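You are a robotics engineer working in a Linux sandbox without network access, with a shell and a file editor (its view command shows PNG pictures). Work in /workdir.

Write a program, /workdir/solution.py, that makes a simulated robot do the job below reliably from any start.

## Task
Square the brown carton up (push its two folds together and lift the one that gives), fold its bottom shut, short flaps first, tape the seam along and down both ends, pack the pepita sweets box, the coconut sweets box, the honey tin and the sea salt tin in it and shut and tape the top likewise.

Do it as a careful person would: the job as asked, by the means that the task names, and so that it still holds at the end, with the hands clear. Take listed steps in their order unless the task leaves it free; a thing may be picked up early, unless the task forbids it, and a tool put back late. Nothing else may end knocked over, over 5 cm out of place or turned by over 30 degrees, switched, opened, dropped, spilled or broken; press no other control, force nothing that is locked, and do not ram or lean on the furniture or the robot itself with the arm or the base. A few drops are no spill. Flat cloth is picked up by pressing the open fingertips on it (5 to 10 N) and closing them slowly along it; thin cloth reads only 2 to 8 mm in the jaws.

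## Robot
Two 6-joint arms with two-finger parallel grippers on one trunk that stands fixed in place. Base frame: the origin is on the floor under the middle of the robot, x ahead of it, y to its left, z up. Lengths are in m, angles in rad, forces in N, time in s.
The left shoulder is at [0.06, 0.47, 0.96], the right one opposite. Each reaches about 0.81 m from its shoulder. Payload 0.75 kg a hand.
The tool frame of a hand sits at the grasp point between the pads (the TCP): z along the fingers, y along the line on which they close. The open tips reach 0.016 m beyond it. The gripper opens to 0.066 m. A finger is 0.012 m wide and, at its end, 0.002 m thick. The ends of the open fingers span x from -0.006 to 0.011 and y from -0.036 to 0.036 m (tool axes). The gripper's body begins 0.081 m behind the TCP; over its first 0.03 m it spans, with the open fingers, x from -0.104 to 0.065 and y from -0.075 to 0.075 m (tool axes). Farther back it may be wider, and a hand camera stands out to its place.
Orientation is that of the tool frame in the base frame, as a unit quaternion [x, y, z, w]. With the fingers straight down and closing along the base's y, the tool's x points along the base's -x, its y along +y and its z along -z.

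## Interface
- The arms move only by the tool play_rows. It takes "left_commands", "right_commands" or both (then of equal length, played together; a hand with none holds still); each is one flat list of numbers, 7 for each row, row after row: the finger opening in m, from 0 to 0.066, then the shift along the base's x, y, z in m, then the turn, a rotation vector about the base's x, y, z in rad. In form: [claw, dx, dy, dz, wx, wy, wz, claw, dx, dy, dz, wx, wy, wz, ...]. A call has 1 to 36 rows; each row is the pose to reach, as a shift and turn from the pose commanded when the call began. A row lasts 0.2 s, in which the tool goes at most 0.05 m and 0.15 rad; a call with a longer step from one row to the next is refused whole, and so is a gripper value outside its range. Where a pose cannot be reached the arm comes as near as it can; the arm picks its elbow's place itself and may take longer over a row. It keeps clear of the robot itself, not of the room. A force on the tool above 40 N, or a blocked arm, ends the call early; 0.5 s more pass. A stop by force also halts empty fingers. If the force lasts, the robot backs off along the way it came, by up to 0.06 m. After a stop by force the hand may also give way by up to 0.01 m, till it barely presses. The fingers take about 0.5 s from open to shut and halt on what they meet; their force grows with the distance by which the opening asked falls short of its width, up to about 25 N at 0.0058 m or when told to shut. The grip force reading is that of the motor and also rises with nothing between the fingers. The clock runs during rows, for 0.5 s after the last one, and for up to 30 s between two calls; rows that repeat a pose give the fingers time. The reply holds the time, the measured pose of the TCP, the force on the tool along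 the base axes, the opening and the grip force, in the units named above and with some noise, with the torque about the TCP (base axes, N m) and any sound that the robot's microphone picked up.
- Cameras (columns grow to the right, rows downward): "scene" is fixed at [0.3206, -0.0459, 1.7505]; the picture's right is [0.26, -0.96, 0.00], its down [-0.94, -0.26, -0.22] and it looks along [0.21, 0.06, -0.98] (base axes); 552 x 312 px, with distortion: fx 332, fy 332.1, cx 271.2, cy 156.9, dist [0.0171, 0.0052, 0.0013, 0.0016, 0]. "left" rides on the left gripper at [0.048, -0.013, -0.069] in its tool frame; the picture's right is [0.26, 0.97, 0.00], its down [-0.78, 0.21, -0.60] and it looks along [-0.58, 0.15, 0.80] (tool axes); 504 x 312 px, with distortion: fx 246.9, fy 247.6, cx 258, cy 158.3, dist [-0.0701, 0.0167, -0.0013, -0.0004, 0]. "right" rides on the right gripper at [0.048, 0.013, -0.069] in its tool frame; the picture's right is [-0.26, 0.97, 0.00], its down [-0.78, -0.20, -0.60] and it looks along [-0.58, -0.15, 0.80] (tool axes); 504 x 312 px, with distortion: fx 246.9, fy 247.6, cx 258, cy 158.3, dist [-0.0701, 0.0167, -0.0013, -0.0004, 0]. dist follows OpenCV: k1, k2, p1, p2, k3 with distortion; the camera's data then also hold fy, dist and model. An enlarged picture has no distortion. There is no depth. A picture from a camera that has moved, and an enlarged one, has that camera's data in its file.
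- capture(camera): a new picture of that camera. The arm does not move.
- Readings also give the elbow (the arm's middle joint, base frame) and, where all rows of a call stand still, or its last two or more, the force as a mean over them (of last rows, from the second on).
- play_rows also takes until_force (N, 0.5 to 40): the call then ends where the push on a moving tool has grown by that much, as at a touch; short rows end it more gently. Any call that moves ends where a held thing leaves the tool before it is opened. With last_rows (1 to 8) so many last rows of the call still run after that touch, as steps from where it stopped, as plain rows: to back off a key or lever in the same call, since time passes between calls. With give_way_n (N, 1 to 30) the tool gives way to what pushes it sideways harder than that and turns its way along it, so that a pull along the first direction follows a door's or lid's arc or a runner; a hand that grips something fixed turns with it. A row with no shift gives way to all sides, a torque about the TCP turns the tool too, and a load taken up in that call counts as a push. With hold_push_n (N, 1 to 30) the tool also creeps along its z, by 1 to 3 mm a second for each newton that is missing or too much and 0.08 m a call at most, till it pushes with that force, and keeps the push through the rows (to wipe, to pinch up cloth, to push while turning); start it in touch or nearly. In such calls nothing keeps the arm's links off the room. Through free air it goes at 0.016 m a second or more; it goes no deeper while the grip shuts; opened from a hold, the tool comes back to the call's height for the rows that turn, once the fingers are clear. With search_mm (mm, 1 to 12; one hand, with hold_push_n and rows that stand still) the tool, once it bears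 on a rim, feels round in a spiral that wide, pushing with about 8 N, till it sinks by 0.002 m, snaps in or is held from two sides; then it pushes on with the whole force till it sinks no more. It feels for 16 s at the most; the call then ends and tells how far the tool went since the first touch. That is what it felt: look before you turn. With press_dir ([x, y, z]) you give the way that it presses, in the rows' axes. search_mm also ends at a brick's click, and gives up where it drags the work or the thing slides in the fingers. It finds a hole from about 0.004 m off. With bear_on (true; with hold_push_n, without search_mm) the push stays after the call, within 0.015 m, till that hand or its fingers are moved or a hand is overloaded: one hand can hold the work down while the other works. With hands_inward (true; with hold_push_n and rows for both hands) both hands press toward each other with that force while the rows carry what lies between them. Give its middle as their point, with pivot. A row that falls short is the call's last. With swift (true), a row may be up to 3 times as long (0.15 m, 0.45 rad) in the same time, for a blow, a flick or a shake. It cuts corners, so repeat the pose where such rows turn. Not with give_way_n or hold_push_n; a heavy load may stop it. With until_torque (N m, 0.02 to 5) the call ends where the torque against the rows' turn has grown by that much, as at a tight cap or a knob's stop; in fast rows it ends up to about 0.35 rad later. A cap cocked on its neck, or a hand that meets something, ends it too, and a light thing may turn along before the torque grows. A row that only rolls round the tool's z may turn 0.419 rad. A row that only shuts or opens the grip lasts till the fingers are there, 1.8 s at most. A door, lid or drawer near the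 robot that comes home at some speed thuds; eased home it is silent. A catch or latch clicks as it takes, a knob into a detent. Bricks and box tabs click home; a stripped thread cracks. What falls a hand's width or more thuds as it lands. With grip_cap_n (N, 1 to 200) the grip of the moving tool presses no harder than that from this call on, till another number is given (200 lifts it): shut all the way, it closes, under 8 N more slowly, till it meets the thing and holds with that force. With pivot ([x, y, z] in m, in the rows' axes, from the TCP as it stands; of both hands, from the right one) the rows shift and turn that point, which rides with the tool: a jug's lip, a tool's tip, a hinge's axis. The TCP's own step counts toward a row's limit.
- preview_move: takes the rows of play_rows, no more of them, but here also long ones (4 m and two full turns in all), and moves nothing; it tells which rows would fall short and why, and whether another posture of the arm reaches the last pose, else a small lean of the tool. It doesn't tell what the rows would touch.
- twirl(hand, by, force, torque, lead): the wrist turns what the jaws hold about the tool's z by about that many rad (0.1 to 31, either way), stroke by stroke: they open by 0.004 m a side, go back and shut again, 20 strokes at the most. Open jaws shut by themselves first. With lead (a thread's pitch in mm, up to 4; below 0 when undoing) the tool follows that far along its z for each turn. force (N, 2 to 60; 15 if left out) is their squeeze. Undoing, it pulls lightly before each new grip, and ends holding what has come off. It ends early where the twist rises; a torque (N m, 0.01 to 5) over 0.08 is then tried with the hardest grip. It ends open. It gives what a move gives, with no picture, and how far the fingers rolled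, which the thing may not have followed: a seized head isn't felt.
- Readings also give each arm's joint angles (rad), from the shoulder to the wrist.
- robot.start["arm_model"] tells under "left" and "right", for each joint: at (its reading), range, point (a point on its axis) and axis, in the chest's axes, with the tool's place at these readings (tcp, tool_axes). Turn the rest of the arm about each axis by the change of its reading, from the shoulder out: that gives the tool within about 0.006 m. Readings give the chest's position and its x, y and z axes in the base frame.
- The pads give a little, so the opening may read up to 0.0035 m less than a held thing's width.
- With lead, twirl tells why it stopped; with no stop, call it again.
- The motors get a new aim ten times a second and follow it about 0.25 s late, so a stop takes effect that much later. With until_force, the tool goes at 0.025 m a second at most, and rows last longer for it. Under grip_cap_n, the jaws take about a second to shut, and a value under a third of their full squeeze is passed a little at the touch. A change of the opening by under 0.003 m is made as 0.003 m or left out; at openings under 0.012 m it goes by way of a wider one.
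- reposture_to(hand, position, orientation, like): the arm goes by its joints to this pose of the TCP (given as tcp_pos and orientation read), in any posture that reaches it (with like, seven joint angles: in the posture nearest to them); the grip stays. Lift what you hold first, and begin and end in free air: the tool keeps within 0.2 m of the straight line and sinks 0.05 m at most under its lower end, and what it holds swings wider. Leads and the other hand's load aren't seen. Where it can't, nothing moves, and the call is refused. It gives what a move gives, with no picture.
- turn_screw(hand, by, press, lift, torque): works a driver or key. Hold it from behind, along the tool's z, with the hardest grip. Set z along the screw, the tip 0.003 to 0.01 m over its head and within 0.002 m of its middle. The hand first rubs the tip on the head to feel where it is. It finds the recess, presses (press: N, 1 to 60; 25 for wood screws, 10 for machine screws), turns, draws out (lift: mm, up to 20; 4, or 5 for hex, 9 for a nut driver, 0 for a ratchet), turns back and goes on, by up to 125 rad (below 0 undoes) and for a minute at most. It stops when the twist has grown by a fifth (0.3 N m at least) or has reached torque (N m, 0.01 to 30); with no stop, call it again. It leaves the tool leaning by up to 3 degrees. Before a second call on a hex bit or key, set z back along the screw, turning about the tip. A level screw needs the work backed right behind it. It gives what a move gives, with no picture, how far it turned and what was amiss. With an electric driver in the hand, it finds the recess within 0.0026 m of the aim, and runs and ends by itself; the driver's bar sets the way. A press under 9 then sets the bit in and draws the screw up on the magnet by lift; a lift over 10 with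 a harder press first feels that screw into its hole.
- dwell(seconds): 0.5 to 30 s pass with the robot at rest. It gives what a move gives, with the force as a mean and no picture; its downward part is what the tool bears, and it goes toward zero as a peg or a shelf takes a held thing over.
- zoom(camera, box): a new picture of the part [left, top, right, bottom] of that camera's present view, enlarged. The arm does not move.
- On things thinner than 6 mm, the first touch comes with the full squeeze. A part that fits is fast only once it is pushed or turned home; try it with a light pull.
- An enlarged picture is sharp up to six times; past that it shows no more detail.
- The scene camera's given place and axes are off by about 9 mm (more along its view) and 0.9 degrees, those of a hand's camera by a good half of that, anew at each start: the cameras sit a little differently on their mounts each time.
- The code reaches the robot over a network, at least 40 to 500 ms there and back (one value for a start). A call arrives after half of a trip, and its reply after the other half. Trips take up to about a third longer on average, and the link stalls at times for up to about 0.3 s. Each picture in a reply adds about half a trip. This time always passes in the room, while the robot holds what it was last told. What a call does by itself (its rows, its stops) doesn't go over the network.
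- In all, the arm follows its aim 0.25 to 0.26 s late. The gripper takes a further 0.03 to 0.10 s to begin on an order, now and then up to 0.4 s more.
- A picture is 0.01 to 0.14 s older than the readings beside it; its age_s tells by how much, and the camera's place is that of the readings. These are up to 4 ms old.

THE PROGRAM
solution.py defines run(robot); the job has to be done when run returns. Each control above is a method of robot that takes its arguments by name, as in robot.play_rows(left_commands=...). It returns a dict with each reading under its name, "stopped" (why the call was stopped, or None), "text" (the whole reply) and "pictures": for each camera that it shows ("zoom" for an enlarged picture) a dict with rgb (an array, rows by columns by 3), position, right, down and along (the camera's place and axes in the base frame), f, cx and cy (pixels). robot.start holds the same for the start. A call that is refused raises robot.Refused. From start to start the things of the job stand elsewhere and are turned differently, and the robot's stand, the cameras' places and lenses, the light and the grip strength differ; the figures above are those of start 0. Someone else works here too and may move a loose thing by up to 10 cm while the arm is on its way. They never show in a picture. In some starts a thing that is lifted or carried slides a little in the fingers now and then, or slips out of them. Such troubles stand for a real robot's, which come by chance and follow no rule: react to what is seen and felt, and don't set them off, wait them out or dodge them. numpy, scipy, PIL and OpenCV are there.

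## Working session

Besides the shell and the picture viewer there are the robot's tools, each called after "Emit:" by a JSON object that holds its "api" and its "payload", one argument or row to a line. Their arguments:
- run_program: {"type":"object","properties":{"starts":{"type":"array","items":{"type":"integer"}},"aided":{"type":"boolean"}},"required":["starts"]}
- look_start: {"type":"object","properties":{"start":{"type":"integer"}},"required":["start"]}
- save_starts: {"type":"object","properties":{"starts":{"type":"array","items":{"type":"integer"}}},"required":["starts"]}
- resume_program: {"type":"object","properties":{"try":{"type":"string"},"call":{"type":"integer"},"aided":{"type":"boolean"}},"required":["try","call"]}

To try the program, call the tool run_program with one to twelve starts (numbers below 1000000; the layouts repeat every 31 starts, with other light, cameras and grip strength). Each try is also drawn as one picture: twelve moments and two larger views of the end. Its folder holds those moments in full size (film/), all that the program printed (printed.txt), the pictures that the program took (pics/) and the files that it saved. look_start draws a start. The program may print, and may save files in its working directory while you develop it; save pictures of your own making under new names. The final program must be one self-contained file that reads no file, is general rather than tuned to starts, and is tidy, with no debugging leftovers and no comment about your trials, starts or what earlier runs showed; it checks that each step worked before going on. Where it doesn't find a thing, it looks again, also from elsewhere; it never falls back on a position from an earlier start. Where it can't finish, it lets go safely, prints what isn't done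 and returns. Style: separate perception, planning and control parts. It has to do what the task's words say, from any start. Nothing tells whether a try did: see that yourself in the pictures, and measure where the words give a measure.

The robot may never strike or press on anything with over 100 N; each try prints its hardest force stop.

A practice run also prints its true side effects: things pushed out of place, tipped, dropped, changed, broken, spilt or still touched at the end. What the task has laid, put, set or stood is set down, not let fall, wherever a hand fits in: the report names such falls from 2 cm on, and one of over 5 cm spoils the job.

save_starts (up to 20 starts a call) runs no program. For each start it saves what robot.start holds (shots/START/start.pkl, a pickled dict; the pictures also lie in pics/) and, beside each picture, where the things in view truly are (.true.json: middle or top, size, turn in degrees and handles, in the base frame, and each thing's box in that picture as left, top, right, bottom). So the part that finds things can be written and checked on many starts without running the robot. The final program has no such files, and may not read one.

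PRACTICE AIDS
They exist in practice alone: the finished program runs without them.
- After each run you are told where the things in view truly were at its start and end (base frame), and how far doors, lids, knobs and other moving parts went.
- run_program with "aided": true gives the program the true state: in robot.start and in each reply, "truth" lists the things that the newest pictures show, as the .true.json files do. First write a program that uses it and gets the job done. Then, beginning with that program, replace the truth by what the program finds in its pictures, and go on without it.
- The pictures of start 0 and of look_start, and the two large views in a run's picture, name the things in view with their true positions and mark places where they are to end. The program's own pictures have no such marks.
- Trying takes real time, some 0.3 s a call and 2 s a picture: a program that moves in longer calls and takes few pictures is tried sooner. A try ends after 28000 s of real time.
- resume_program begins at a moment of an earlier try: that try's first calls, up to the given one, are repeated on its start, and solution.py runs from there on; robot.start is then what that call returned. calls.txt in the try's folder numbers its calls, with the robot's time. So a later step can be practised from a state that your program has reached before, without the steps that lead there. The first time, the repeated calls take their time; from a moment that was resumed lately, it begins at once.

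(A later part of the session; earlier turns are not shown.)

```bash
cd /workdir; cat part/2_shapes.py
```

```text
# ======================================================================================================
# Perception: the things' shapes, and finding them in pictures
# ======================================================================================================

class Solid:
    """A convex prism of one colour. A shape is a list of solids, each with its pose."""

    def __init__(self, outline, low, high, colour=None):
        self.colour = colour
        ring = np.c_[outline, np.zeros(len(outline))]
        ahead = np.roll(ring, -1, 0)
        sides = unit(np.cross(ahead - ring, Z))
        self.normals = np.vstack([sides, Z, -Z])
        self.reaches = np.r_[(sides * ring).sum(1), high, -low]
        self.corners = np.vstack([ring + low * Z, ring + high * Z])
        edges = [(a + z * Z, b + z * Z, side, cap) for z, cap in ((low, -Z), (high, Z))
                 for a, b, side in zip(ring, ahead, sides)]
        edges += zip(ring + low * Z, ring + high * Z, sides, np.roll(sides, 1, 0))
        spacing = length(np.ptp(self.corners, axis=0)) / 50 + 0.004
        self.edges = np.array([(a + (b - a) * part, unit(b - a), one, other) for a, b, one, other in edges
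                               for part in np.linspace(0, 1, int(length(b - a) / spacing) + 3)[1:-1]])
        middle = ring.mean(0)
        rim = np.vstack([ring, (ring + ahead) / 2])[::max(1, len(ring) // 4)] - middle
        self.top = np.vstack([middle + rim * part + high * Z for part in (0.45, 0.85)])

    def entry(self, pose, eye, points):
        """At what part of its length each ray from the eye to a point enters the solid; infinite if never."""
        start, rays = moved(inverse(pose), [eye])[0], (points - eye) @ inverse(pose)[:3, :3].T
        rates = rays @ self.normals.T + 1e-12
        parts = (self.reaches - self.normals @ start) / rates
        enter, leave = np.where(rates < 0, parts, 0).max(1), np.where(rates > 0, parts, np.inf).min(1)
        return np.where(enter < leave, enter, np.inf)


def block(half_x, half_y, low, high, colour=None):
    return Solid([(half_x, half_y), (-half_x, half_y), (-half_x, -half_y), (half_x, -half_y)], low, high, colour)


def cylinder(radius, low, high, colour):
    angles = np.radians(np.arange(0, 360, 15))
    return Solid(1.004 * radius * np.c_[np.cos(angles), np.sin(angles)], low, high, colour)


def placed(shape, pose):
    return [(solid, pose @ own) for solid, own in shape]


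def upright(x, y, z, yaw):
    return shift(x, y, z) @ about_z(yaw)


def spotted(shape, poses, views):
    """For each of many poses, how well the tops of the shape's solids have their colours there."""
    votes, counts = np.zeros(len(poses)), np.zeros(len(poses))
    for solid, own in shape:
        cells, cell = np.unique(np.round(moved(poses @ own, solid.top) / 0.004).astype(int) @ [1, 1024, 1024 ** 2],
                                return_inverse=True)
        points = (((cells[:, None] + 512 * 1025) // [1, 1024, 1024 ** 2]) % 1024 - [512, 512, 0]) * 0.004
        seen = np.array([view.sees(points) for view in views])
        pixels = [np.clip(np.round(view.pixels(points)), 0, view.size - 1).astype(int).T for view in views]
        match = np.array([view.colour(solid.colour)[v, u] for view, (u, v) in zip(views, pixels)])
        votes += (seen * match).sum(0)[cell].reshape(len(poses), -1).mean(1)
        counts += seen.sum(0)[cell].reshape(len(poses), -1).mean(1)
    return votes / (counts + 0.25 * len(shape))


STEPS = np.linspace(-1, 1, 61)


def edge_evidence(shape, view, reach):
    """Look across each visible edge of the shape, as far as `reach`, for a step in the picture.

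    Gives the edge points' numbers, the directions looked along and how edge-like the picture is at STEPS.
    """
    owner = np.concatenate([[i] * len(solid.edges) for i, (solid, _) in enumerate(shape)])
    points = np.vstack([moved(pose, solid.edges[:, 0]) for solid, pose in shape])
    tangent, one, other = np.vstack([solid.edges[:, 1:] @ pose[:3, :3].T for solid, pose in shape]).swapaxes(0, 1)
    rays = unit(points - view.eye)
    fronts = ((one * rays).sum(1) < 0).astype(int) + ((other * rays).sum(1) < 0)
    across = unit(np.cross(tangent, rays))
    across *= np.sign((across * (one + other)).sum(1))[:, None]
    entries = np.array([solid.entry(pose, view.eye, points + 0.0008 * across) for solid, pose in shape])
    entries[owner, np.arange(len(owner))] = np.inf
    used = np.flatnonzero(((fronts == 1) | (fronts == 2) & ((one * other).sum(1) < 0.5)) & (entries.min(0) > 0.997)
                          & view.sees(points) & (np.abs((tangent * rays).sum(1)) < 0.95))
    if not len(used):
        return used, np.zeros((0, 3)), np.zeros((0, len(STEPS)))
    colours = np.array([solid.colour for solid, _ in shape])
    backed = (np.isfinite(entries) & (colours[:, None] == colours[owner])).any(0) | (fronts == 2)
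    line = points[used, None] + across[used, None] * reach * STEPS[:, None]
    pixels = view.pixels(line)
    out = unit(pixels[:, -1:] - pixels[:, :1])
    rises = sum(sampled(view.smooth, pixels + out + k * out[..., ::-1] * [1, -1]) ** 0.5
                - sampled(view.smooth, pixels - out + k * out[..., ::-1] * [1, -1]) ** 0.5 for k in (-2, 0, 2))
    contrast = (length(rises) / 3) ** 2
    inside, outside = np.zeros((2,) + contrast.shape)
    for colour in set(colours[owner[used]]):
        rows = colours[owner[used]] == colour
        inside[rows], outside[rows] = (sampled(view.colour(colour), (pixels + k * out)[rows]) for k in (-2.5, 2.5))
    likely = np.where(backed[used, None], 0.5 * np.maximum(inside, outside), (0.05 + inside) * (1 - 0.8 * outside))
    likely *= view.sees(line[:, ::10].reshape(-1, 3)).reshape(len(used), -1)[:, (np.arange(len(STEPS)) + 5) // 10]
    peak = cv2.dilate(contrast, np.ones((1, 1 + 2 * round(0.045 / reach))))
    return used, across[used], likely * contrast / (peak + 0.035 ** 2)


def fitted(model, guess, spread, views, reaches=(0.024, 0.012, 0.006)):
    """Adjust the numbers of model(numbers), a shape, till its edges lie on those in the pictures.

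    Gives the numbers, their doubts, and for each solid the sum of its edges' evidence and their count.
    """
    def edge_points(values):
        return np.vstack([moved(pose, solid.edges[:, 0]) for solid, pose in model(values)])

    guess, spread = vec(*guess), vec(*spread)
    scaled = np.zeros(len(guess))
    for reach in reaches:
        numbers = guess + scaled * spread
        shape, points = model(numbers), edge_points(numbers)
        rates = np.stack([edge_points(numbers + step) - points for step in np.diag(spread) * 1e-3], -1) * 1e3
        used, across, evidence = map(np.concatenate, zip(*(edge_evidence(shape, view, reach) for view in views)))
        rates = np.einsum('ni,nik->nk', across, rates[used]) / reach
        change = np.zeros(len(guess))
        for width in np.geomspace(0.45, 0.17, 10):
            now = rates @ change
            near = evidence * np.exp(-0.5 * ((STEPS - now[:, None]) / width) ** 2)
            mass = near.sum(1)
            weights = mass / (mass + 0.02 / reach) / (4 * width) ** 2
            firmness = (rates.T * weights) @ rates + np.eye(len(guess))
            change = np.linalg.solve(firmness, rates.T @ (weights * (near @ STEPS) / (mass + 1e-9)) - scaled)
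        scaled = scaled + change
    owner = np.concatenate([[i] * len(solid.edges) for i, (solid, _) in enumerate(shape)])[used]
    support = np.c_[np.bincount(owner, near.max(1, initial=0), len(shape)), np.bincount(owner, None, len(shape))]
    return guess + scaled * spread, spread * np.sqrt(np.diag(np.linalg.inv(firmness))), support


def located(shape, views, around, radius, yaws, step=0.01, height_doubt=1e-4):
    """Search for an upright thing near a point. Gives its pose and how well it matches, from 0 to 1."""
    offsets = np.arange(-round(radius / step), round(radius / step) + 1) * step
    tries = np.array(list(itertools.product(offsets, offsets, [0], yaws))) + np.r_[around, 0]
    votes = spotted(shape, upright(*tries.T), views)
    found, enough = [], 0.75 * votes.max()
    while not found or len(found) < 4 and votes.max() > enough:
        start = tries[votes.argmax()]
        votes[length((tries - start) / [0.03, 0.03, 1, 35]) < 1] = 0
        numbers, _, support = fitted(lambda values: placed(shape, upright(*values)), start,
                                     (0.015, 0.015, height_doubt, 12 if len(yaws) > 1 else 0.01), views)
        edges = support[:, 0].sum() / (support[:, 1].sum() + 10)
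        found.append((upright(*numbers), math.sqrt(edges * spotted(shape, upright(*numbers)[None], views)[0])))
    return max(found, key=lambda pose_and_match: pose_and_match[1])


def displacement(shape, views):
    """By how much a placed shape is seen to be shifted, and how well it matches there. What is hidden matches."""
    def fit(start):
        offset, _, support = fitted(lambda values: placed(shape, shift(*values)), start, (0.015, 0.015), views)
        return offset, (support[:, 0].sum() + 3) / (support[:, 1].sum() + 10)

    tries = np.array(list(itertools.product(np.linspace(-0.1, 0.1, 15), repeat=2)))
    here, elsewhere = fit((0, 0)), fit(tries[spotted(shape, shift(*tries.T), views).argmax()])
    return elsewhere if elsewhere[1] > 1.3 * here[1] and here[1] < 0.28 else here


# The carton's frame lies at its middle: x along the seam, y across it, z toward the end that is worked on.
HALF_LONG, HALF_WIDE, HALF_HIGH, CARD, FLAP = 0.102, 0.072, 0.0505, 0.0035, 0.07
FAR, LEFT, NEAR, RIGHT = range(4)
SHUT = (90,) * 4
HINGES = [about_z(90 * i) @ (shift(HALF_WIDE, 0, HALF_HIGH) if i % 2 else shift(HALF_LONG, 0, HALF_HIGH - CARD))
          for i in range(4)]
WALLS = [block(CARD / 2, HALF_WIDE - 0.001, 2 * (CARD - HALF_HIGH), 0, 'card'),
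         block(CARD / 2, HALF_LONG - 0.001, -2 * HALF_HIGH, 0, 'card')]
FLAPS = [block(CARD / 2, half - 0.0045, 0, FLAP, 'card') for half in (HALF_WIDE, HALF_LONG)]


class Carton(NamedTuple):
    """The opened carton: its pose, how far the flaps of its two ends are folded in, and how far it is off square."""

    pose: np.ndarray
    upper: tuple = (0, 0, 0, 0)
    lower: tuple = (0, 0, 0, 0)
    skew: float = 0.0

    @property
    def stands(self):
        return self.pose[2, 2] > 0.9

    @property
    def shear(self):
        shear = np.eye(4)
        shear[:2, 1] = math.sin(math.radians(self.skew)), math.cos(math.radians(self.skew))
        return shear

    @property
    def shape(self):
        ends = (np.eye(4), self.upper), (about_x(180), self.lower)
        flaps = [(FLAPS[i % 2], end @ HINGES[i] @ about_y(-angles[i])) for end, angles in ends for i in range(4)]
        return placed(flaps + [(WALLS[i % 2], HINGES[i]) for i in range(4)], self.shear)


def spun(pose, dx, dy, yaw):
    """The pose shifted level and turned about the upright through its own origin."""
    return at(place_of(pose)) @ upright(dx, dy, 0, yaw) @ at(-place_of(pose)) @ pose


def measured_carton(expected, views, radius, table_front):
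    """Fit the carton's place, turn, skew and upper flaps. Gives it and how well it matches, from 0 to 1."""
    def carton(values):
        return Carton(spun(expected.pose, *values[:3]), tuple(values[4:]), expected.lower, values[3])

    def model(values):
        return placed(carton(values).shape, carton(values).pose)

    offsets = np.linspace(-radius, radius, 17)
    tries = np.array(list(itertools.product(offsets, offsets, np.linspace(-400, 400, 9) * radius)))
    tries = tries[expected.pose[0, 3] + tries[:, 0] > table_front]
    votes = spotted(expected.shape, spun(expected.pose, *tries.T), views)
    found = []
    for start in (np.zeros(3), tries[votes.argmax()]):
        values = np.r_[start, expected.skew, expected.upper]
        for reaches in ((0.035, 0.024), (0.024, 0.012, 0.006)):
            values, _, support = fitted(model, np.r_[values[:4], expected.upper], (0.02, 0.02, 10, 3) + (8,) * 4,
                                        views, reaches)
        found.append((carton(values), support[:, 0].sum() / (support[:, 1].sum() + 20)))
    return max(found, key=lambda carton_and_match: carton_and_match[1])


def bare_spots(carton, views):
    """At how many of the spots along the upper seam and down its ends the card is seen to bear no tape."""
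    spots = [(vec(x, 0, HALF_HIGH + 0.002), Z) for x in np.linspace(-0.091, 0.091, 31)]
    spots += [(vec(end * (HALF_LONG + 0.002), 0, HALF_HIGH - down), end * X) for end in (1, -1) for down in (0.02, 0.03)]
    bare = 0
    for spot, outward in spots:
        points = moved(carton.pose @ carton.shear, spot + np.outer((-0.04, -0.011, 0.011, 0.04), Y))
        contrasts = []
        for view in views:
            if view.sees(points).all() and unit(view.eye - points[1]) @ carton.pose[:3, :3] @ outward > 0.25:
                red, _, blue = np.log(sampled(view.smooth, view.pixels(points[None]))[0] + 0.02).T
                contrasts.append(np.abs((red - blue)[1:3] - (red - blue)[::3]).min())
        bare += bool(contrasts) and max(contrasts) < 0.15
    return bare


# The flat carton's frame lies on the table under its left fold, with x along the fold.
FLAT_WIDTH = 0.34
FLAT_CARTON = [(block(HALF_HIGH + FLAP, FLAT_WIDTH / 2, 0, 0.0075, 'card'),
                about_x(-0.9) @ shift(y=-FLAT_WIDTH / 2))]

# The tape gun's frame lies in its middle plane, with x along the handle and z along the roller.
GUN_HALF_THICK, ROLLER_RADIUS = 0.029, 0.012
ROLLER = shift(0.1415, -0.0505)
TAPE_GUN = [(cylinder(0.036, 0.02, 0.026, 'red'), shift(0.038, 0.0095)),
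            (block(0.063, 0.0105, -0.016, 0.016, 'red'), shift(-0.086, -0.018)),
            (cylinder(ROLLER_RADIUS, -0.026, 0.026, 'black'), ROLLER),
            (cylinder(0.053, -0.024, 0.024, 'tape'), shift(0.038, 0.0095))]

IN_FINGERS = shift(-0.045, -0.018)


def given_way(swivel, tilt, *slide):
    """How the tape gun's pose changes as it gives in the fingers."""
    return IN_FINGERS @ shift(*slide) @ about_y(swivel) @ about_z(tilt) @ inverse(IN_FINGERS)


def covered(row_sums, pixels):
    """The sum of an image over the pixels' convex hull, from the image's running sums along its rows."""
    hull = cv2.convexHull(pixels.astype(np.float32))
    sides = np.roll(hull, -1, 0) - hull
    return sampled(row_sums, hull + sides * np.linspace(0.0125, 0.9875, 40)[:, None]).mean(1) @ sides[:, 0, 1]


def gun_give(view, gun, slides=(0,)):
    """The numbers for given_way that put the held tape gun's handle and roll on their colours in the picture.

    They are sought from each of the given slides along the handle.
    """
    red, tape, hand = map(view.colour, ('red', 'tape', 'black'))
    scores = red - 0.5 + 0.35 * hand * (1 - red), 0.2 * (tape - 0.5 + 0.5 * np.maximum(hand, red) * (1 - tape))
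    pixel_area = (1000 * length(place_of(gun) - view.eye) / view.focal[0]) ** 2
    row_sums = np.cumsum(np.float32(pixel_area) * np.array(scores), 2)
    row_sums[:, [0, -1]] = 0
    handle, roll = (moved(pose, solid.corners) for solid, pose in TAPE_GUN[1::2])
    handle[:, 0] = np.minimum(handle[:, 0], IN_FINGERS[0, 3] - 0.01)
    spread = vec(12, 2.5, 0.004 + max(slides) / 3, 0.002, 0.002)

    def misfit(scaled):
        pose = gun @ given_way(*scaled * spread)
        return 8 * scaled @ scaled - sum(covered(sums, view.pixels(moved(pose, corners)))
                                         for sums, corners in zip(row_sums, (handle, roll)))

    starts = np.array(list(itertools.product(range(-14, 35, 2), (0, -4, -8), slides, [0], [0]))) / spread
    start = min(starts, key=misfit)
    best = minimize(misfit, start, method='Nelder-Mead', options={
        'initial_simplex': np.vstack([start, start + np.diag([0.15, 0.7, 0.7, 0.7, 0.7])]), 'xatol': 0.02, 'fatol': 0.3})
    return best.x * spread if best.fun < -100 else None


def gun_slide(view, gun):
    """How far the tape gun has slid at the least, as the holding hand's own camera shows by the handle's end."""
    pixels = np.mgrid[8:view.size[0]:16, 8:view.size[1]:16].reshape(2, -1).T
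    points = moved(view.pose, np.c_[view.slopes(pixels), np.ones(len(pixels))])
    red = sampled(view.colour('red'), pixels[None])[0]
    handle, own = TAPE_GUN[1]

    def misfit(give):
        return np.abs(np.isfinite(handle.entry(gun @ given_way(*give) @ own, view.eye, points)) - red).mean() + give[2]

    return min(itertools.product((-8, 0, 8), [0], np.arange(0, 0.11, 0.01), (-0.003, 0, 0.003),
                                 np.arange(-0.01, 0.028, 0.004)), key=misfit)[2]


BOARD_HEIGHT = 0.008
BOARD = [(block(0.105, 0.1, 0, BOARD_HEIGHT, 'card'), np.eye(4))]
GOODS = {'pepita sweets box': block(0.0425, 0.024, 0, 0.03, 'lime'),
         'coconut sweets box': block(0.0375, 0.025, 0, 0.04, 'pink'),
         'honey tin': cylinder(0.027, 0, 0.042, 'yellow'),
         'sea salt tin': cylinder(0.027, 0, 0.042, 'blue')}


def yaws_of(name):
    return [0] if name.endswith('tin') else range(0, 180, 15)


NOMINAL_TABLE_Z = 0.73
PLATFORM = block(0.29, 0.7, 0.81, 0.833), shift(-0.11)


def table_extent(views, height):
    """The x of the table's front edge and the y of its right and left edges."""
    xs, ys = np.arange(0.15, 0.9, 0.005), np.arange(-1.05, 0.75, 0.01)
    points = np.stack(np.broadcast_arrays(xs[:, None], ys, height), -1)
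    seen = [view.sees(points.reshape(-1, 3)).reshape(len(xs), -1)
            & (sampled(view.smooth, view.pixels(points)).min(2) < 0.9) for view in views]
    votes = sum(mask * sampled(view.colour('table'), view.pixels(points)) for view, mask in zip(views, seen))
    top = cv2.morphologyEx((votes > 0.5 * sum(seen)).astype(np.uint8), cv2.MORPH_OPEN, np.ones((5, 3)))
    _, labels, stats, _ = cv2.connectedComponentsWithStats(top)
    if len(stats) < 2:
        raise Setback('the table is not to be seen')
    top = labels == 1 + stats[1:, cv2.CC_STAT_AREA].argmax()
    across = ys[top.sum(0) > 0.25 * top.sum(0).max()]
    return xs[top.sum(1) > 0.25 * top.sum(1).max()][0], across[0], across[-1]


def leaflet_extent(marks, table_point):
    """A box round the leaflet that leans back behind the work: its corners and its pose."""
    offsets = marks - table_point
    marks = marks[(offsets > (0.1, -0.45, 0.06)).all(1) & (offsets < (0.5, 0.45, 0.35)).all(1)]
    if len(marks) < 20:
        return [(0.17, -0.3, 0), (0.5, 0.3, 0.3)], at(table_point)
    terms, weights = np.c_[np.ones(len(marks)), marks[:, 2] - table_point[2]], np.ones(len(marks))
    for _ in range(6):
        foot, lean = np.linalg.lstsq(terms * weights[:, None], marks[:, 0] * weights, rcond=None)[0]
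        weights = 1 / (1 + ((terms @ (foot, lean) - marks[:, 0]) / 0.015) ** 2)
    right, left = np.percentile(marks[weights > 0.3, 1], (2, 98))
    pose = shift(foot, 0, table_point[2]) @ about_y(math.degrees(math.atan(lean)))
    return [(-0.005, right - 0.04, 0), (0.2, left + 0.04, 0.33)], pose
```

```bash
cd /workdir; cat part/3_planning.py; cat tools/dev.py; cat tools/lib.py
```

```text
# ======================================================================================================
# Planning: reach, clearance and ways through free air
# ======================================================================================================

class Setback(Exception):
    """Something did not go as planned."""


class Unseen(Setback):
    """A thing is not found."""


SIDES = ('left', 'right')
STRAIGHT_WRIST = 0.22      # nearer than this to straight, the wrist cannot follow rows
EASY = 0.8
RESTING = vec(0.1, -0.5, 1.9, 0, 1.4, 0)
ROBOT_STAND = {'platform': ((-0.4, -0.72, 0.79), (0.18, 0.72, 0.833)), 'mast': ((-0.4, -0.2, 0.8), (0.0, 0.2, 2.0))}


class Planner:
    """Knows what stands in the room, as boxes, and finds what the arms can do among it."""

    def __init__(self, arms):
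        self.arms = arms
        self.boxes = {}
        self.random = np.random.default_rng(0)
        for name, corners in ROBOT_STAND.items():
            self.put(name, corners)

    def put(self, name, corners, pose=np.eye(4)):
        low, high = np.min(corners, 0), np.max(corners, 0)
        self.boxes[name] = [(inverse(pose @ at((low + high) / 2)), (high - low) / 2)]

    def put_shape(self, name, shape):
        self.boxes[name] = [(inverse(pose @ at(solid.corners.mean(0))), np.ptp(solid.corners, axis=0) / 2)
                            for solid, pose in shape]

    def forget(self, name):
        self.boxes.pop(name, None)

    def distances(self, points, ignored=()):
        """How far each point is from the nearest thing."""
        nearest = np.full(points.shape[:-1], np.inf)
        for name in self.boxes.keys() - set(ignored):
            for into, half in self.boxes[name]:
                beyond = np.abs(points @ into[:3, :3].T + into[:3, 3]) - half
                nearest = np.minimum(nearest, length(np.maximum(beyond, 0)) + np.minimum(beyond.max(-1), 0))
        return nearest

    def gaps(self, side, q, opening, touching=(), other_arm=False, carried=()):
        """For each posture, how far each of the arm's balls is from the room, from the arm and from the other arm."""
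        arm = self.arms[side]
        centres, radii = arm.kinematics.balls(q, opening, carried or arm.carried)
        gaps = self.distances(centres, touching) + 0.02 * bool(touching) * (radii <= 0.01)
        foot = length(centres[..., 9:, :] - place_of(arm.kinematics.mount) + 0.1 * Z) - 0.115
        upper_arm = (length(centres[..., 9:, None, :] - centres[..., None, :4, :]) - radii[:4]).min(-1)
        gaps[..., 9:] = np.min([gaps[..., 9:], foot, upper_arm], 0)
        if other_arm:
            others, other_radii = self.arms[SIDES[side == 'left']].balls()
            gaps = np.minimum(gaps, (length(centres[..., None, :] - others) - other_radii).min(-1) - 0.01)
        return gaps - radii

    def clearance(self, *arguments, **options):
        return self.gaps(*arguments, **options).min(-1)

    def rated(self, side, path, opening, touching=(), carried=()):
        """The ease of a hand's path, up to 1 and below 0 if it cannot be done, and the posture to begin in."""
        path = np.reshape(path, (-1, 4, 4))
        arm, options = self.arms[side], [(-9.0, -9.0, None)]
        for q in arm.kinematics.postures(filled_in([np.concatenate([path[:1], path])], 0.02, 6)[0]):
            if np.isfinite(q).all():
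                slack = min((q - JOINT_LOW).min() - 0.03, (JOINT_HIGH - q).min() - 0.03,
                            2 * (np.abs(q[:, 4]).min() - STRAIGHT_WRIST), 1 - np.abs(np.diff(q, axis=0)).max())
                ease = min(slack / 0.25, 1)
                if ease > -1:
                    ease = min(ease, self.clearance(side, q, opening, touching, carried=carried).min() / 0.02)
                options.append((ease - 0.02 * np.abs(q[0] - arm.q).max(), ease, q[0]))
        return max(options, key=lambda option: option[0])[1:]

    def route(self, side, goal):
        """Postures that lead through free air from the arm's present one to the goal."""
        arm = self.arms[side]
        ends = np.array([arm.goal_q, goal])
        end_gaps = self.gaps(side, ends, arm.opening, other_arm=True)

        def free(q, margin):
            near_ends = (end_gaps - 0.003 + 0.03 * length(q[:, None] - ends)[..., None]).min(1)
            return (self.gaps(side, q, arm.opening, other_arm=True) > np.minimum(margin, near_ends)).all(1)

        for count, margin in ((0, 0.028), (150, 0.028), (400, 0.022), (700, 0.012), (700, 0.003)):
            nodes = ends[0] + self.random.uniform(-0.2, 1.2, (count, 1)).clip(0, 1) * (ends[1] - ends[0])
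            nodes += self.random.normal(size=(count, 6)) * self.random.uniform(0.05, 0.7, (count, 1))
            usable = ((nodes > JOINT_LOW + 0.1) & (nodes < JOINT_HIGH - 0.1)).all(1) & (np.abs(nodes[:, 4]) > 0.35)
            nodes = np.vstack([ends, nodes[usable & free(nodes, margin + 0.01)]])
            costs = length((nodes[:, None] - nodes) * [1, 1, 1, 0.5, 0.5, 0.3]) + 0.05
            checked = set()
            for _ in range(600):
                after = dijkstra(costs, indices=1, return_predecessors=True)[1]
                if after[0] < 0:
                    break
                way = [0]
                while way[-1] != 1:
                    way.append(after[way[-1]])
                for i, j in set(zip(way, way[1:])) - checked:
                    checked.add((i, j))
                    if not free(np.linspace(nodes[i], nodes[j], 2 + int(costs[i, j] / 0.03)), margin).all():
                        costs[i, j] = costs[j, i] = 0
                if costs[way[:-1], way[1:]].all():
                    return nodes[way]
        raise Setback(f'no free way for the {side} arm')

    def viewpoints(self, side, target, near, far, count=20000):
        """Free postures in which the hand's camera has the target in sight, and the camera's places."""
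        low, high = vec(-0.6, -0.9, 0.7, -2.2, 0.45, -2.6), vec(1.3, 0.8, 2.5, 2.2, 1.9, 2.6)
        q = self.random.uniform(low, high, (count, 6))
        hands = self.arms[side].kinematics.hand(q)
        eyes = moved(hands, [(0.046, 0, -0.085)])[:, 0]
        gaze = hands[:, :3, :3] @ unit(vec(-0.36, -0.08 * self.arms[side].kinematics.mirror, 0.93))
        distance = length(target - eyes)
        good = ((unit(target - eyes) * gaze).sum(1) > 0.96) & (distance > near) & (distance < far)
        good[good] = self.clearance(side, q[good], OPEN, other_arm=True) > 0.04
        return q[good], eyes[good]

    def tour(self, side, targets, stops):
        """So many viewpoints for each target, as different as can be in every joint, in a short order."""
        chosen = [self.arms[side].q]
        for q in [self.viewpoints(side, target, 0.3, 0.62, 60000)[0] for target in targets] * stops:
            chosen.append(q[length((q[:, None] - chosen) / q.std(0)).min(1).argmax()])
        ordered = [chosen.pop(0)]
        while chosen:
            ordered.append(chosen.pop(length(np.array(chosen) - ordered[-1]).argmin()))
        return ordered[1:]


def least(eases):
    """The least of the eases, which are not worked out further than to the first that cannot be done."""
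    lowest = 1.0
    for ease in eases:
        lowest = min(lowest, ease)
        if lowest <= 0:
            break
    return lowest


def most(eases):
    """The greatest of the eases, which are not worked out further than to the first easy one."""
    greatest = -9.0
    for ease in eases:
        greatest = max(greatest, ease)
        if greatest > EASY:
            break
    return greatest


def easiest(options, ease, what):
    """The first of the options that is easy, or else the easiest that can be done."""
    best, best_ease = None, 0.0
    for option in options:
        own = ease(option)
        if own > EASY:
            return option
        if own > best_ease * 1.1:
            best, best_ease = option, own
    if not best_ease:
        raise Setback(f'no room or reach to {what}')
    return best




# ---------------------------------------------------------------- development only
import base64, io, pickle, sys, time, traceback, zlib
np.set_printoptions(precision=3, suppress=True, linewidth=200)
DEV = dict(n=0, log=[], truth={}, marks={}, t=0)


class _P(pickle.Pickler):
    def persistent_id(self, o):
        if isinstance(o, Spy): return 'robot'
        if isinstance(o, type) and globals().get(o.__name__) is o and o.__module__ == Rig.__module__: return o.__name__
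        if isinstance(o, np.ndarray) and o.size > 100000: return 'none'


class _U(pickle.Unpickler):
    def persistent_load(self, k): return DEV['robot'] if k == 'robot' else None if k == 'none' else globals()[k]


def freeze(o):
    b = io.BytesIO(); _P(b).dump(o); return zlib.compress(b.getvalue())


def thaw(b): return _U(io.BytesIO(zlib.decompress(b))).load()


def where():
    return '>'.join('%s:%d' % (f.name, f.lineno) if f.lineno > JOB_LINE else f.name for f in traceback.extract_stack() if f.filename == Rig.play.__code__.co_filename and f.lineno < DEV_LINE and f.name not in ('run', 'call', 'play', 'follow', '<listcomp>'))


class Spy:
    def __init__(s, robot):
        s.r, s.start, s.Refused = robot, robot.start, robot.Refused
        s.note('start', {}, robot.start)

    def note(s, name, kw, r):
        for t in r.get('truth', []): DEV['truth'][t['name'].replace('brown carton ', '')] = t
        e = {k: v for k, v in r.items() if k not in ('pictures', 'text', 'arm_model')}
        DEV['t'] = r.get('t', DEV['t'])
        e.update(n=DEV['n'], name=name, where=where())
        if 'job' in DEV: e['arms'] = {k: (a.goal, a.pose, a.push, a.opening) for k, a in DEV['job'].rig.arms.items() if 'left_tcp_pos' not in r or a.read(r) is None}
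        DEV['log'].append(e)

    def __getattr__(s, name):
        def f(**kw):
            DEV['n'] += 1
            try: r = getattr(s.r, name)(**kw)
            except s.Refused as e:
                print(DEV['n'], 'REFUSED', name, str(e)[:200], where()); raise
            s.note(name, kw, r)
            return r
        return f


def mark(tag):
    DEV['marks'][DEV['n']] = freeze((DEV['job'], DEV['truth'])); DEV['log'][-1].setdefault('tags', []).append(tag)


def angles(T):
    return ' '.join(''.join(w[0] for w in n.replace('brown carton ', '').replace('back', 'K').split()).upper() + '=%d' % round(t['now']) for n, t in sorted(T.items()) if 'now' in t and abs(t['now']) > 2.5 and abs(t['now'] - 90) > .9 and 'back wall' not in n and 'right wall' not in n)


def state(tag=''):
    T = {t['name']: t for t in DEV['log'][-1].get('truth', [])}; j = DEV['job']
    print(DEV['n'], tag, angles(T), *[(a.force.round(0).astype(int), (place_of(a.pose - a.goal) * 1e3).round().astype(int))[k] for a in (j.left, j.right) for k in (0, 1)])


def compare(tag=''):
    j = DEV['job']; T = DEV['truth']; c = j.carton; t = T.get('brown carton')
    out = '%d t%d %s' % (DEV['n'], DEV['t'], tag)
    if c is not None and t: out += ' carton %s yaw %.1f sk %.0f fl %s | true %s %.1f %s' % (place_of(c.pose), yaw_of(c.pose), c.skew, np.round(c.upper).astype(int), vec(*t['centre']), t['yaw'], angles(T))
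    else: out += ' ' + ' '.join('%s %s' % (n[:3], np.r_[1e3 * (place_of(p @ shift(y=-.1 * (n == 'carton'))) - T[m]['centre'])[:2], wrapped(yaw_of(p) - T[m]['yaw'], 90) * ('tin' not in n)].round().astype(int)) for n, p in j.lookout.poses.items() for m in [{'carton': 'brown carton', 'tape gun': 'red tape gun'}.get(n, n)] if m in T) + ' table %.3f %.3f' % (j.lookout.table_z, j.lookout.table_front)
    print(out)


def goods(*names):
    T = DEV['truth']; j = DEV['job']; t = T['brown carton']; C = upright(*t['centre'], t['yaw']) @ shift(y=-.072); C = upright(*place_of(C)[:2], .73, wrapped(t['yaw'], 180))
    for n in names or GOODS:
        print(DEV['n'], n[:4], (moved(inverse(C), [T[n]['centre']])[0] * 1e3).round().astype(int), round(wrapped(T[n]['yaw'] - t['yaw'], 180)), 'seen', (place_of(inverse(j.carton.pose) @ j.lookout.poses[n]) * 1e3 + [0, 0, 54]).round().astype(int))


_view = Rig.view
def _logged_view(self, *a):
    v = _view(self, *a); DEV['log'][-1]['view'] = v; return v
Rig.view = _logged_view
_init = Setback.__init__
def _told(self, *a):
    _init(self, *a); print(DEV['n'], 'SETBACK', str(self)[:160], where())
Setback.__init__ = _told


def run(robot):
    RESUME = min(globals()['RESUME'], key=lambda r: abs(r[2] - robot.start['t']), default=None)
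    DEV['n'] = RESUME[0] if RESUME else 0
    robot = DEV['robot'] = Spy(robot)
    if RESUME and RESUME[1]:
        job, DEV['truth'] = thaw(base64.b64decode(RESUME[1]))
    else:
        if 'scene' not in robot.start['pictures']:
            robot.start = {**robot.start, 'pictures': robot.capture(camera='scene')['pictures']}
        job = Job(robot)
    DEV['job'] = job
    try:
        main(job) if 'main' in globals() else job.run()
    except Exception:
        print(''.join(traceback.format_exc().splitlines(True)[-7:]) * (sys.exc_info()[0] is not Setback))
    finally:
        mark('end')
        for e in DEV['log']:
            if 'view' in e: e['view']._colours = {}
        open('log.bin', 'wb').write(freeze((DEV['log'], DEV['marks'])))
        print('calls', DEV['n'], 't', DEV['t'])
Arm.contact = (0, 0, 0); Job.setbacks = 0
if __name__ != 'sol':
    def print(*a, **k):
        with open('out.txt', 'a') as f: __import__('builtins').print(*a, **k, file=f)
        if a and str(a[0]).startswith(('Not done', 'The carton')): __import__('builtins').print(str(a[0])[:50])
import glob, json, pickle, os, sys, time
for _f in sorted(glob.glob('/workdir/part/*.py')):
    exec(compile(open(_f).read(), _f, 'exec'))
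np.set_printoptions(precision=4, suppress=True, linewidth=200)
def rundir(n, st=None): return glob.glob('/workdir/runs/%03d_%s' % (n, '*' if st is None else 'start%d' % st))[0]
def save(path, ims, cols=3):
    h, w = max(i.shape[0] for i in ims), max(i.shape[1] for i in ims)
    ims = [np.pad(i, [(0, h - i.shape[0]), (0, w - i.shape[1]), (0, 0)]) for i in ims]
    ims += [ims[0] * 0] * (-len(ims) % cols)
    cv2.imwrite(path, np.vstack([np.hstack(ims[i:i + cols]) for i in range(0, len(ims), cols)])[:, :, ::-1])
def overlay(view, shape, im=None, k=1):
    im = cv2.resize(view.rgb, None, fx=k, fy=k, interpolation=cv2.INTER_CUBIC) if im is None else im
    used, _, ev = edge_evidence(shape, view, 0.006)
    P = np.vstack([moved(p, s.edges[:, 0]) for s, p in shape])[used]
    for (u, v), e in zip((view.pixels(P) + 0.5) * k - 0.5, ev[:, 25:36].max(1, initial=0)):
        cv2.circle(im, (int(u * 16), int(v * 16)), 12, (0, 255, 255) if e > 0.25 else (255, 0, 255), -1, cv2.LINE_AA, 4)
    return im
import io, zlib
class _U(pickle.Unpickler):
    def persistent_load(self, k): return globals().get(k)
def thaw(b): return _U(io.BytesIO(zlib.decompress(b))).load()
def load(n, st=None): return thaw(open(rundir(n, st) + '/log.bin', 'rb').read())
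def views(n, st=None, lo=0, hi=9999):
    """{call: View}"""
    out = {}; es = [e for e in load(n, st)[0] if 'view' in e]
    fs = sorted(glob.glob(rundir(n, st) + '/pics/*.png'), key=lambda f: int(os.path.basename(f).split('_')[0]))[-len(es):]
    for e, f in zip(es, fs):
        if lo <= e['n'] <= hi:
            v = out[e['n']] = e['view']; v.rgb = cv2.imread(f)[:, :, ::-1].copy(); v.smooth = cv2.GaussianBlur(v.rgb.astype(np.float32) / 255, (0, 0), 0.7); v.entry = e
    return out
def job_at(n, st, call=None):
    marks = load(n, st)[1]; return thaw(marks[call or max(marks)])[0]
```

```bash
cd /workdir; cat tools/nearwall.py; cat tools/gundetail.py; cat tools/from; cat tools/mk; python3 tools/nearwall.py 84/10 84/16 2>&1 | cut -c1-220 | head -70
```

```text
#!/usr/bin/env python3
"""nearwall RUN/START...: the roller round the near corner, relative to the near wall and the top"""
exec(open('/workdir/tools/lib.py').read())
from scipy.optimize import least_squares
def track(log):
    T = {}; out = []
    for e in log:
        now = {t['name'].replace('brown carton ', ''): t for t in e.get('truth', [])}; T.update(now)
        if 'view' in e or 'red tape gun' not in now or 'lay_tape' not in e['where']: continue
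        c, g = T['brown carton'], T['red tape gun']; lw = T['left wall']['now']
        C = upright(*c['centre'], c['yaw']); s = 1 if abs(c['yaw']) > 90 else -1
        C = upright(*place_of(C @ shift(x=.072 * math.cos(math.radians(lw)) * SK, y=.072 * s)), wrapped(c['yaw'], 180))
        goal, hand, push, o = e['arms']['right']; G0 = hand @ inverse(ON_HANDLE)
        def G(v): return at(vec(*g['centre']) - place_of(G0)) @ G0 @ about_y(v[0]) @ about_z(v[1])
        v = least_squares(lambda v: moved(G(v), [(-.0935, -.018, 0)])[0] - g['handles'][0], [0, 0]).x
        r = (place_of(inverse(C) @ G(v) @ ROLLER) - HALF_HIGH * Z) * 1e3
        ax = (inverse(C) @ G(v))[:3, 0]
        out.append(dict(n=e['n'], r=r, sw=v[0], tl=v[1], pitch=np.degrees(np.arctan2(-ax[2], ax[0])), push=C[:3, :3].T @ push, heard=e.get('heard') or '', e=e, C=C, G=G(v), hand=hand))
    return out
SK = -1
if __name__ == '__main__':
  for a in sys.argv[1:]:
    tr = track(load(*map(int, a.split('/')))[0]); i = 0
    while i < len(tr) - 1:
        if tr[i]['push'][2] < -3 and tr[i]['r'][0] < -65 and not tr[i + 1]['push'].any():
            j = i + 1
            while j < len(tr) and tr[j]['push'][0] < 3 and j < i + 14: j += 1
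            k = j
            while k < len(tr) and tr[k]['push'][0] > 3 and tr[k]['pitch'] < 48: k += 1
            on = [t['r'][0] for t in tr[j:k] if t['r'][2] < -8]
            print(a, tr[i]['n'], 'last %.0f' % tr[i]['r'][0], 'wall %.0f' % np.median(on) if on else 'wall ?', 'air z%.0f p%.0f' % (tr[j - 1]['r'][2], tr[j - 1]['pitch']), 'S' * any('snap' in t['heard'] for t in tr[i:j]), '|',
                  ' '.join('%.0f%s' % (t['r'][2], t['heard'].replace('rip', 'r').replace('snap', 'S').replace(', ', '')) for t in tr[j:k]), '| y', *np.round([t['r'][1] for t in tr[j:k]][::3]).astype(int))
            i = k
        i += 1
#!/usr/bin/env python3
"""gundetail RUN/START LO HI"""
__name__='x'; exec(open('/workdir/tools/nearwall.py').read())
log,marks=load(*map(int,sys.argv[1].split('/'))); lo,hi=map(int,sys.argv[2:4])
for t in track(log):
    if not lo<=t['n']<=hi: continue
    F=thaw(marks[max(m for m in marks if m<=t['n'])])[0].carton.pose; e=t['e']
    goal,hand=e['arms']['right'][:2]; R=lambda G:((place_of(inverse(F)@G@ROLLER)-HALF_HIGH*Z)*1e3).round().astype(int)
    into=hand[:3,:3].T; tq=(into@vec(*e['right_ft_torque'])-np.cross(GUN_BALANCE,into@(-9.81*GUN_MASS*Z)))
    rot=np.degrees(turn_of(inverse(goal)@hand))
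    print(*' '.join(map(str,(t['n'],'true',R(t['G']),'rigid',R(hand@inverse(ON_HANDLE)),'goal',R(goal@inverse(ON_HANDLE)),'lag',(F[:3,:3].T@place_of(hand-goal)*1e3).round().astype(int),rot.round(1),'tl %.1f sw %.1f p%.0f'%(t['tl'],t['sw'],t['pitch']),'push',t['push'].round().astype(int)[::2],'f',(F[:3,:3].T@e['right_wrist_force']).round().astype(int),'tq %.2f'%tq[2],t['heard']))).replace('[ ','[').split())
#!/bin/bash
# from STEP run/start:call...  (0 find 1 room 2 square 3 stand 4 bottom 5 turn 6 move 7-10 pack 11 top)
n=$1; shift; sed "s/FIRST/$n/" /workdir/exp/s7.py > /tmp/from.py; /workdir/tools/mk /tmp/from.py "$@"
#!/usr/bin/env python3
"""mk final | mk [exp.py] [run[/start]:call]  -> solution.py"""
import sys, base64, py_compile
exec(open('/workdir/tools/lib.py').read()); os.chdir('/workdir')
src = ''.join(open(f).read() for f in sorted(glob.glob('part/*.py')))
if 'final' not in sys.argv:
    res = []
    for a in sys.argv[1:]:
        if ':' in a:
            r, n = a.split(':'); r = tuple(map(int, r.split('/')))
            log, marks = load(*r); res.append((int(n), base64.b64encode(marks[max(m for m in marks if m <= int(n))]), max(e.get('t', 0) for e in log if e['n'] <= int(n))))
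    src += 'RESUME = %r\nJOB_LINE, DEV_LINE = %d, %d\n' % (res, src[:src.index('class Job')].count('\n'), src.count('\n'))
    src += ''.join(open(f).read() for f in ['tools/dev.py'] + [a for a in sys.argv[1:] if a.endswith('.py')])
open('solution.py', 'w').write(src); py_compile.compile('solution.py', doraise=True)
84/10 363 last -86 wall -124 air z-10 p26  | -28 -20Sr -20 -20 -20 -33 -34 -36 -36 -51 -52 | y 5 11 12 12
84/10 538 last -74 wall -124 air z-19 p28  | -31 -23 -22 -21 -32 -31 -33 -33 -37Sr -38 -51 -52 | y 4 11 11 11
84/10 715 last -82 wall -124 air z-10 p27  | -27 -25Sr -21 -25 -34 -35 -36 -50 -50r -51 -53 -66 -67 | y -2 6 7 9 10
84/10 856 last -84 wall -124 air z-15 p28  | -25 -23 -23 -19 -21 -22 -35r -37 -49 -51r -51 -51 -67 -66 | y 2 8 11 10 12
84/10 1007 last -80 wall -124 air z-11 p27  | -29 -19Sr -20 -21 -21 -23 -37 -37 -47 -50 -53 | y 7 18 14 15
84/16 347 last -101 wall -123 air z-6 p25  | -12r -8 -3 1r 14 20 | y 3 4
84/16 466 last -89 wall -124 air z-8 p26  | -12r -13 -26r -27 -41r -41 -55 -55 | y 12 2 4
84/16 1005 last -87 wall ? air z3 p33  | 5 5 5 4 6 12 | y 7 2
84/16 1126 last -80 wall ? air z2 p23  | 6r 13 24 37S 50 61 | y 9 2
84/16 1240 last -87 wall -112 air z-4 p25  | -5r -5 -17 -18 -31 -31 | y -4 -22
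```

```bash
cd /workdir; python3 tools/gundetail.py 84/10 338 385 | cut -c1-170; grep -n "flat" runs/084_start10/out.txt | cut -c1-900 | head -2
```

```text
338 true [125 6 -14] rigid [127 -14 -1] goal [129 -14 -3] lag [-1 -1 1] [-0. -0.1 0.4] tl -1.8 sw 5.9 p67 push [0 0] f [-3 -1 -4] tq 0.06
339 true [124 4 -4] rigid [126 -15 9] goal [129 -14 14] lag [-1 0 -5] [0.1 -0.4 0.6] tl -1.6 sw 6.2 p64 push [0 0] f [4 2 -5] tq 0.03
340 true [117 5 14] rigid [119 -16 27] goal [118 -15 34] lag [3 0 -5] [-0.1 -0.4 0.8] tl -1.8 sw 6.2 p58 push [0 0] f [4 1 -5] tq 0.00
341 true [88 5 22] rigid [85 -14 34] goal [86 -15 40] lag [1 2 -5] [0.5 -0.3 0.8] tl -1.6 sw 6.0 p44 push [0 0] f [2 2 -5] tq 0.00
342 true [89 7 23] rigid [85 -13 34] goal [87 -16 34] lag [-2 2 0] [0.1 0.3 0.2] tl -1.3 sw 6.1 p43 push [0 0] f [0 0 -2] tq 0.04
344 true [91 0 17] rigid [88 -21 28] goal [89 -21 34] lag [1 0 -4] [0.3 -0.1 1. ] tl -1.3 sw 6.5 p43 push [0 0] f [2 1 -5] tq 0.02
345 true [94 -5 14] rigid [89 -21 24] goal [89 -20 29] lag [1 0 -4] [0.3 -0.5 0.4] tl -0.7 sw 5.1 p42 push [0 -8] f [-1 -1 1] tq -0.42 rip
346 true [95 -4 15] rigid [86 -18 22] goal [81 -18 19] lag [2 0 1] [-0.5 -0.3 -0.9] tl 0.9 sw 4.4 p41 push [0 -8] f [1 -1 4] tq -0.93
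347 true [93 -7 13] rigid [82 -18 20] goal [79 -18 17] lag [2 1 1] [-0.4 -0.2 -0.6] tl 1.4 sw 3.7 p42 push [0 -8] f [2 1 3] tq -0.98
348 true [63 -5 15] rigid [48 -21 18] goal [46 -19 17] lag [1 -1 -1] [-0.2 -0.3 -0.4] tl 2.9 sw 5.0 p40 push [0 -8] f [4 1 0] tq -0.72 rip
349 true [59 -5 13] rigid [46 -20 18] goal [42 -18 15] lag [1 -2 1] [-0.4 -0.1 -1.1] tl 2.2 sw 4.9 p42 push [0 -8] f [1 0 2] tq -0.92
350 true [58 -6 14] rigid [44 -19 17] goal [41 -17 13] lag [1 -2 2] [-0.2 -0.1 -0.8] tl 3.0 sw 4.3 p42 push [0 -8] f [-1 -2 2] tq -0.76
351 true [59 -5 14] rigid [41 -17 14] goal [36 -17 9] lag [2 -1 3] [-0.6 0.1 -1.5] tl 4.3 sw 4.2 p43 push [0 -8] f [-1 -1 5] tq -0.97
352 true [28 -4 13] rigid [11 -18 14] goal [ 4 -18 9] lag [4 -1 3] [-0.4 0.3 -1. ] tl 4.0 sw 4.5 p43 push [0 -8] f [2 1 2] tq -0.88 rip
353 true [26 -6 13] rigid [ 9 -19 14] goal [ 2 -18 8] lag [4 -1 4] [-0.7 0. -1.1] tl 4.3 sw 4.3 p43 push [0 -8] f [3 1 3] tq -1.02
354 true [27 -6 15] rigid [ 9 -19 14] goal [ 2 -18 8] lag [4 -1 4] [-0.7 0. -1.1] tl 4.8 sw 4.3 p43 push [0 -8] f [2 0 2] tq -1.02
355 true [27 -7 15] rigid [ 7 -19 13] goal [ 2 -18 8] lag [3 -1 3] [-0.6 0.1 -1. ] tl 4.9 sw 4.2 p43 push [0 -8] f [3 1 2] tq -0.91
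356 true [25 -7 13] rigid [ 8 -18 13] goal [ 3 -18 8] lag [3 -1 4] [-0.5 0.2 -0.8] tl 4.2 sw 4.0 p42 push [0 -8] f [2 1 3] tq -0.81
357 true [26 -7 13] rigid [ 7 -18 12] goal [ 1 -18 6] lag [2 -1 4] [-0.6 0.2 -1.5] tl 4.4 sw 4.1 p42 push [0 -8] f [1 1 1] tq -0.90
358 true [26 -6 13] rigid [ 5 -18 11] goal [-1 -18 5] lag [2 -1 4] [-0.6 0.2 -1.5] tl 5.4 sw 4.1 p42 push [0 -8] f [1 0 3] tq -1.04
359 true [-3 -6 14] rigid [-28 -18 8] goal [-35 -19 5] lag [3 0 2] [-0.7 0.2 -1.3] tl 6.8 sw 4.2 p40 push [0 -8] f [2 0 2] tq -1.01 rip
360 true [-44 -9 13] rigid [-67 -21 9] goal [-73 -19 5] lag [3 -2 3] [-0.3 0.1 -1. ] tl 6.4 sw 4.2 p41 push [0 -8] f [1 2 2] tq -0.84 rip
361 true [-41 -8 15] rigid [-69 -18 7] goal [-74 -17 3] lag [2 -1 2] [-0.5 -0.1 -1.2] tl 7.8 sw 3.8 p40 push [0 -8] f [-2 -2 4] tq -1.02
362 true [-77 -7 13] rigid [-104 -18 7] goal [-108 -18 3] lag [1 -2 2] [-0.4 0.4 -1.2] tl 7.2 sw 3.9 p41 push [0 -8] f [2 1 2] tq -0.94 rip
363 true [-79 -8 13] rigid [-104 -18 7] goal [-107 -18 3] lag [-1 -2 2] [-0.2 0.3 -1.4] tl 7.1 sw 3.9 p41 push [0 -8] f [-1 -1 3] tq -1.04
364 true [-81 -8 15] rigid [-86 -18 26] goal [-85 -17 29] lag [1 0 -1] [-0. -0.3 0.8] tl -1.2 sw 3.7 p40 push [0 0] f [1 2 -5] tq 0.02
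365 true [-110 -8 17] rigid [-117 -16 26] goal [-118 -14 30] lag [2 0 -3] [0.2 -0.3 0.4] tl -1.3 sw 3.1 p29 push [0 0] f [1 1 -4] tq 0.00
366 true [-117 -5 -3] rigid [-124 -13 7] goal [-123 -14 11] lag [0 1 -3] [0.5 0. 0.6] tl -1.2 sw 3.3 p22 push [0 0] f [0 0 -4] tq 0.10
367 true [-116 -1 -6] rigid [-123 -12 4] goal [-117 -15 12] lag [-6 1 -6] [1.1 0.9 0.8] tl -1.5 sw 4.2 p23 push [0 0] f [-3 -1 -5] tq 0.18
369 true [-117 1 -11] rigid [-123 -9 0] goal [-119 -10 5] lag [-3 1 -4] [0.5 0.4 0.6] tl -1.7 sw 3.5 p26 push [0 0] f [-1 -2 -4] tq 0.05
370 true [-117 5 -28] rigid [-110 -12 -1] goal [-112 -10 4] lag [4 -1 -3] [0. -0.5 0.8] tl -7.7 sw 6.2 p33 push [5 0] f [-4 0 -3] tq 0.44
371 true [-117 6 -21] rigid [-109 -12 9] goal [-115 -7 12] lag [9 -1 -1] [-0.2 -1.2 1.1] tl -8.4 sw 6.3 p33 push [5 0] f [-1 0 -6] tq 0.35 snap, rip
372 true [-116 8 -20] rigid [-107 -10 13] goal [-111 -5 19] lag [7 -2 -2] [0. -1. 1.4] tl -9.5 sw 6.1 p32 push [5 0] f [-4 -2 -2] tq 0.52
373 true [-117 11 -21] rigid [-106 -8 15] goal [-109 -4 21] lag [5 -1 -3] [0. -0.9 1.2] tl -10.7 sw 6.7 p31 push [5 0] f [-4 -2 -3] tq 0.56
374 true [-117 13 -21] rigid [-104 -8 17] goal [-107 -4 22] lag [6 -1 -1] [-0. -1. 1.1] tl -11.6 sw 7.4 p31 push [5 0] f [-3 0 -3] tq 0.58
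375 true [-117 12 -33] rigid [-103 -7 6] goal [-107 -5 8] lag [5 -1 0] [-0.2 -0.5 0.7] tl -12.1 sw 6.9 p34 push [5 0] f [-4 -2 -3] tq 0.34
376 true [-117 12 -34] rigid [-101 -7 7] goal [-104 -5 10] lag [6 0 0] [-0.3 -0.6 1.3] tl -12.9 sw 6.9 p34 push [5 0] f [-5 0 -2] tq 0.59
377 true [-117 11 -36] rigid [-100 -9 6] goal [-103 -6 12] lag [5 -1 -2] [0.1 -0.8 1.4] tl -13.4 sw 7.1 p34 push [5 0] f [-4 1 -4] tq 0.54
378 true [-118 13 -37] rigid [-97 -10 11] goal [-101 -6 16] lag [6 -1 -2] [-0. -0.8 1.1] tl -15.3 sw 7.8 p35 push [5 0] f [-4 0 -2] tq 0.68
379 true [-117 12 -52] rigid [-94 -10 -5] goal [-99 -5 -2] lag [6 -2 -2] [-0.1 -0.9 0.4] tl -15.2 sw 7.9 p38 push [5 0] f [-4 -2 -3] tq 0.34
380 true [-117 13 -53] rigid [-94 -9 -4] goal [-97 -4 2] lag [6 -3 -2] [-0.1 -0.7 1.6] tl -15.5 sw 7.7 p38 push [5 0] f [-5 -2 -4] tq 0.66
381 true [-149 14 -65] rigid [-128 -4 -28] goal [-128 -4 -26] lag [1 0 -1] [0. 0. 0.3] tl -12.4 sw 6.4 p44 push [0 0] f [1 2 -7] tq -0.07
382 true [-149 10 -54] rigid [-129 -8 -14] goal [-129 -7 -11] lag [1 -1 -1] [0.2 0. 0.6] tl -13.1 sw 6.3 p41 push [0 0] f [2 1 -5] tq -0.00
384 true [-144 3 -42] rigid [-127 -14 -1] goal [-127 -14 2] lag [0 -1 -2] [0.2 0.1 0.3] tl -12.7 sw 6.2 p37 push [0 0] f [1 2 -6] tq 0.04
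385 true [-117 -3 -39] rigid [-101 -24 1] goal [-115 -14 2] lag [15 -4 0] [-0.7 -1.9 0.3] tl -12.6 sw 6.9 p36 push [6 0] f [-1 -2 -3] tq -0.01
13:m36 f47 slide 0 24 flat 24.0 [sw4.2 -1 [2 0 0]] [sw5.0 -2 [ 1 -1  0]] 4.8/13 5.1/16r 5.3/16r | [sw6.8 -3 [3 0 3]] 8.3/3r 8.5/8r 9.0/8r | 8.9/10 8.4/10r 8.6/11r 8.8/11r | [sw5.0 0 [4 0 4]] 5.2/-5Sr 5.8/-9 5.3/-10 [sw6.8 -3 [10 -1  3]] 6.4/-8 6.1/-9r | 5.9/-10 5.0/-12S 406 SETBACK the strip of tape is not whole attempt:1976>seal:2374>tape_seam:2247
17:m31 f37 f39 slide 0 19 flat 24.0 [sw4.6 -1 [2 0 0]] [sw4.6 -1 [1 0 0]] [sw5.3 -2 [ 1 -1  0]] 4.7/12 5.2/16rr 4.9/16 FS[sw7.7 -1 [2 0 2]] 5.3/14r 5.8/15 | [sw10.3 -4 [7 0 4]] FS8.6/7 8.4/8r 8.4/8r | 8.8/9 8.5/10r 9.0/11r 8.4/11r | [sw11.0 -1 [13  0  3]] 5.3/-4 5.3/-9Sr 5.6/-10 [sw10.8 -0 [16  0  2]] 5.6/-10 5.6/-11 | 5.2/-13 3.2/-16S 584 SETBACK the strip of tape is not whole attempt:1976>seal:2374>tape_seam:2247
```

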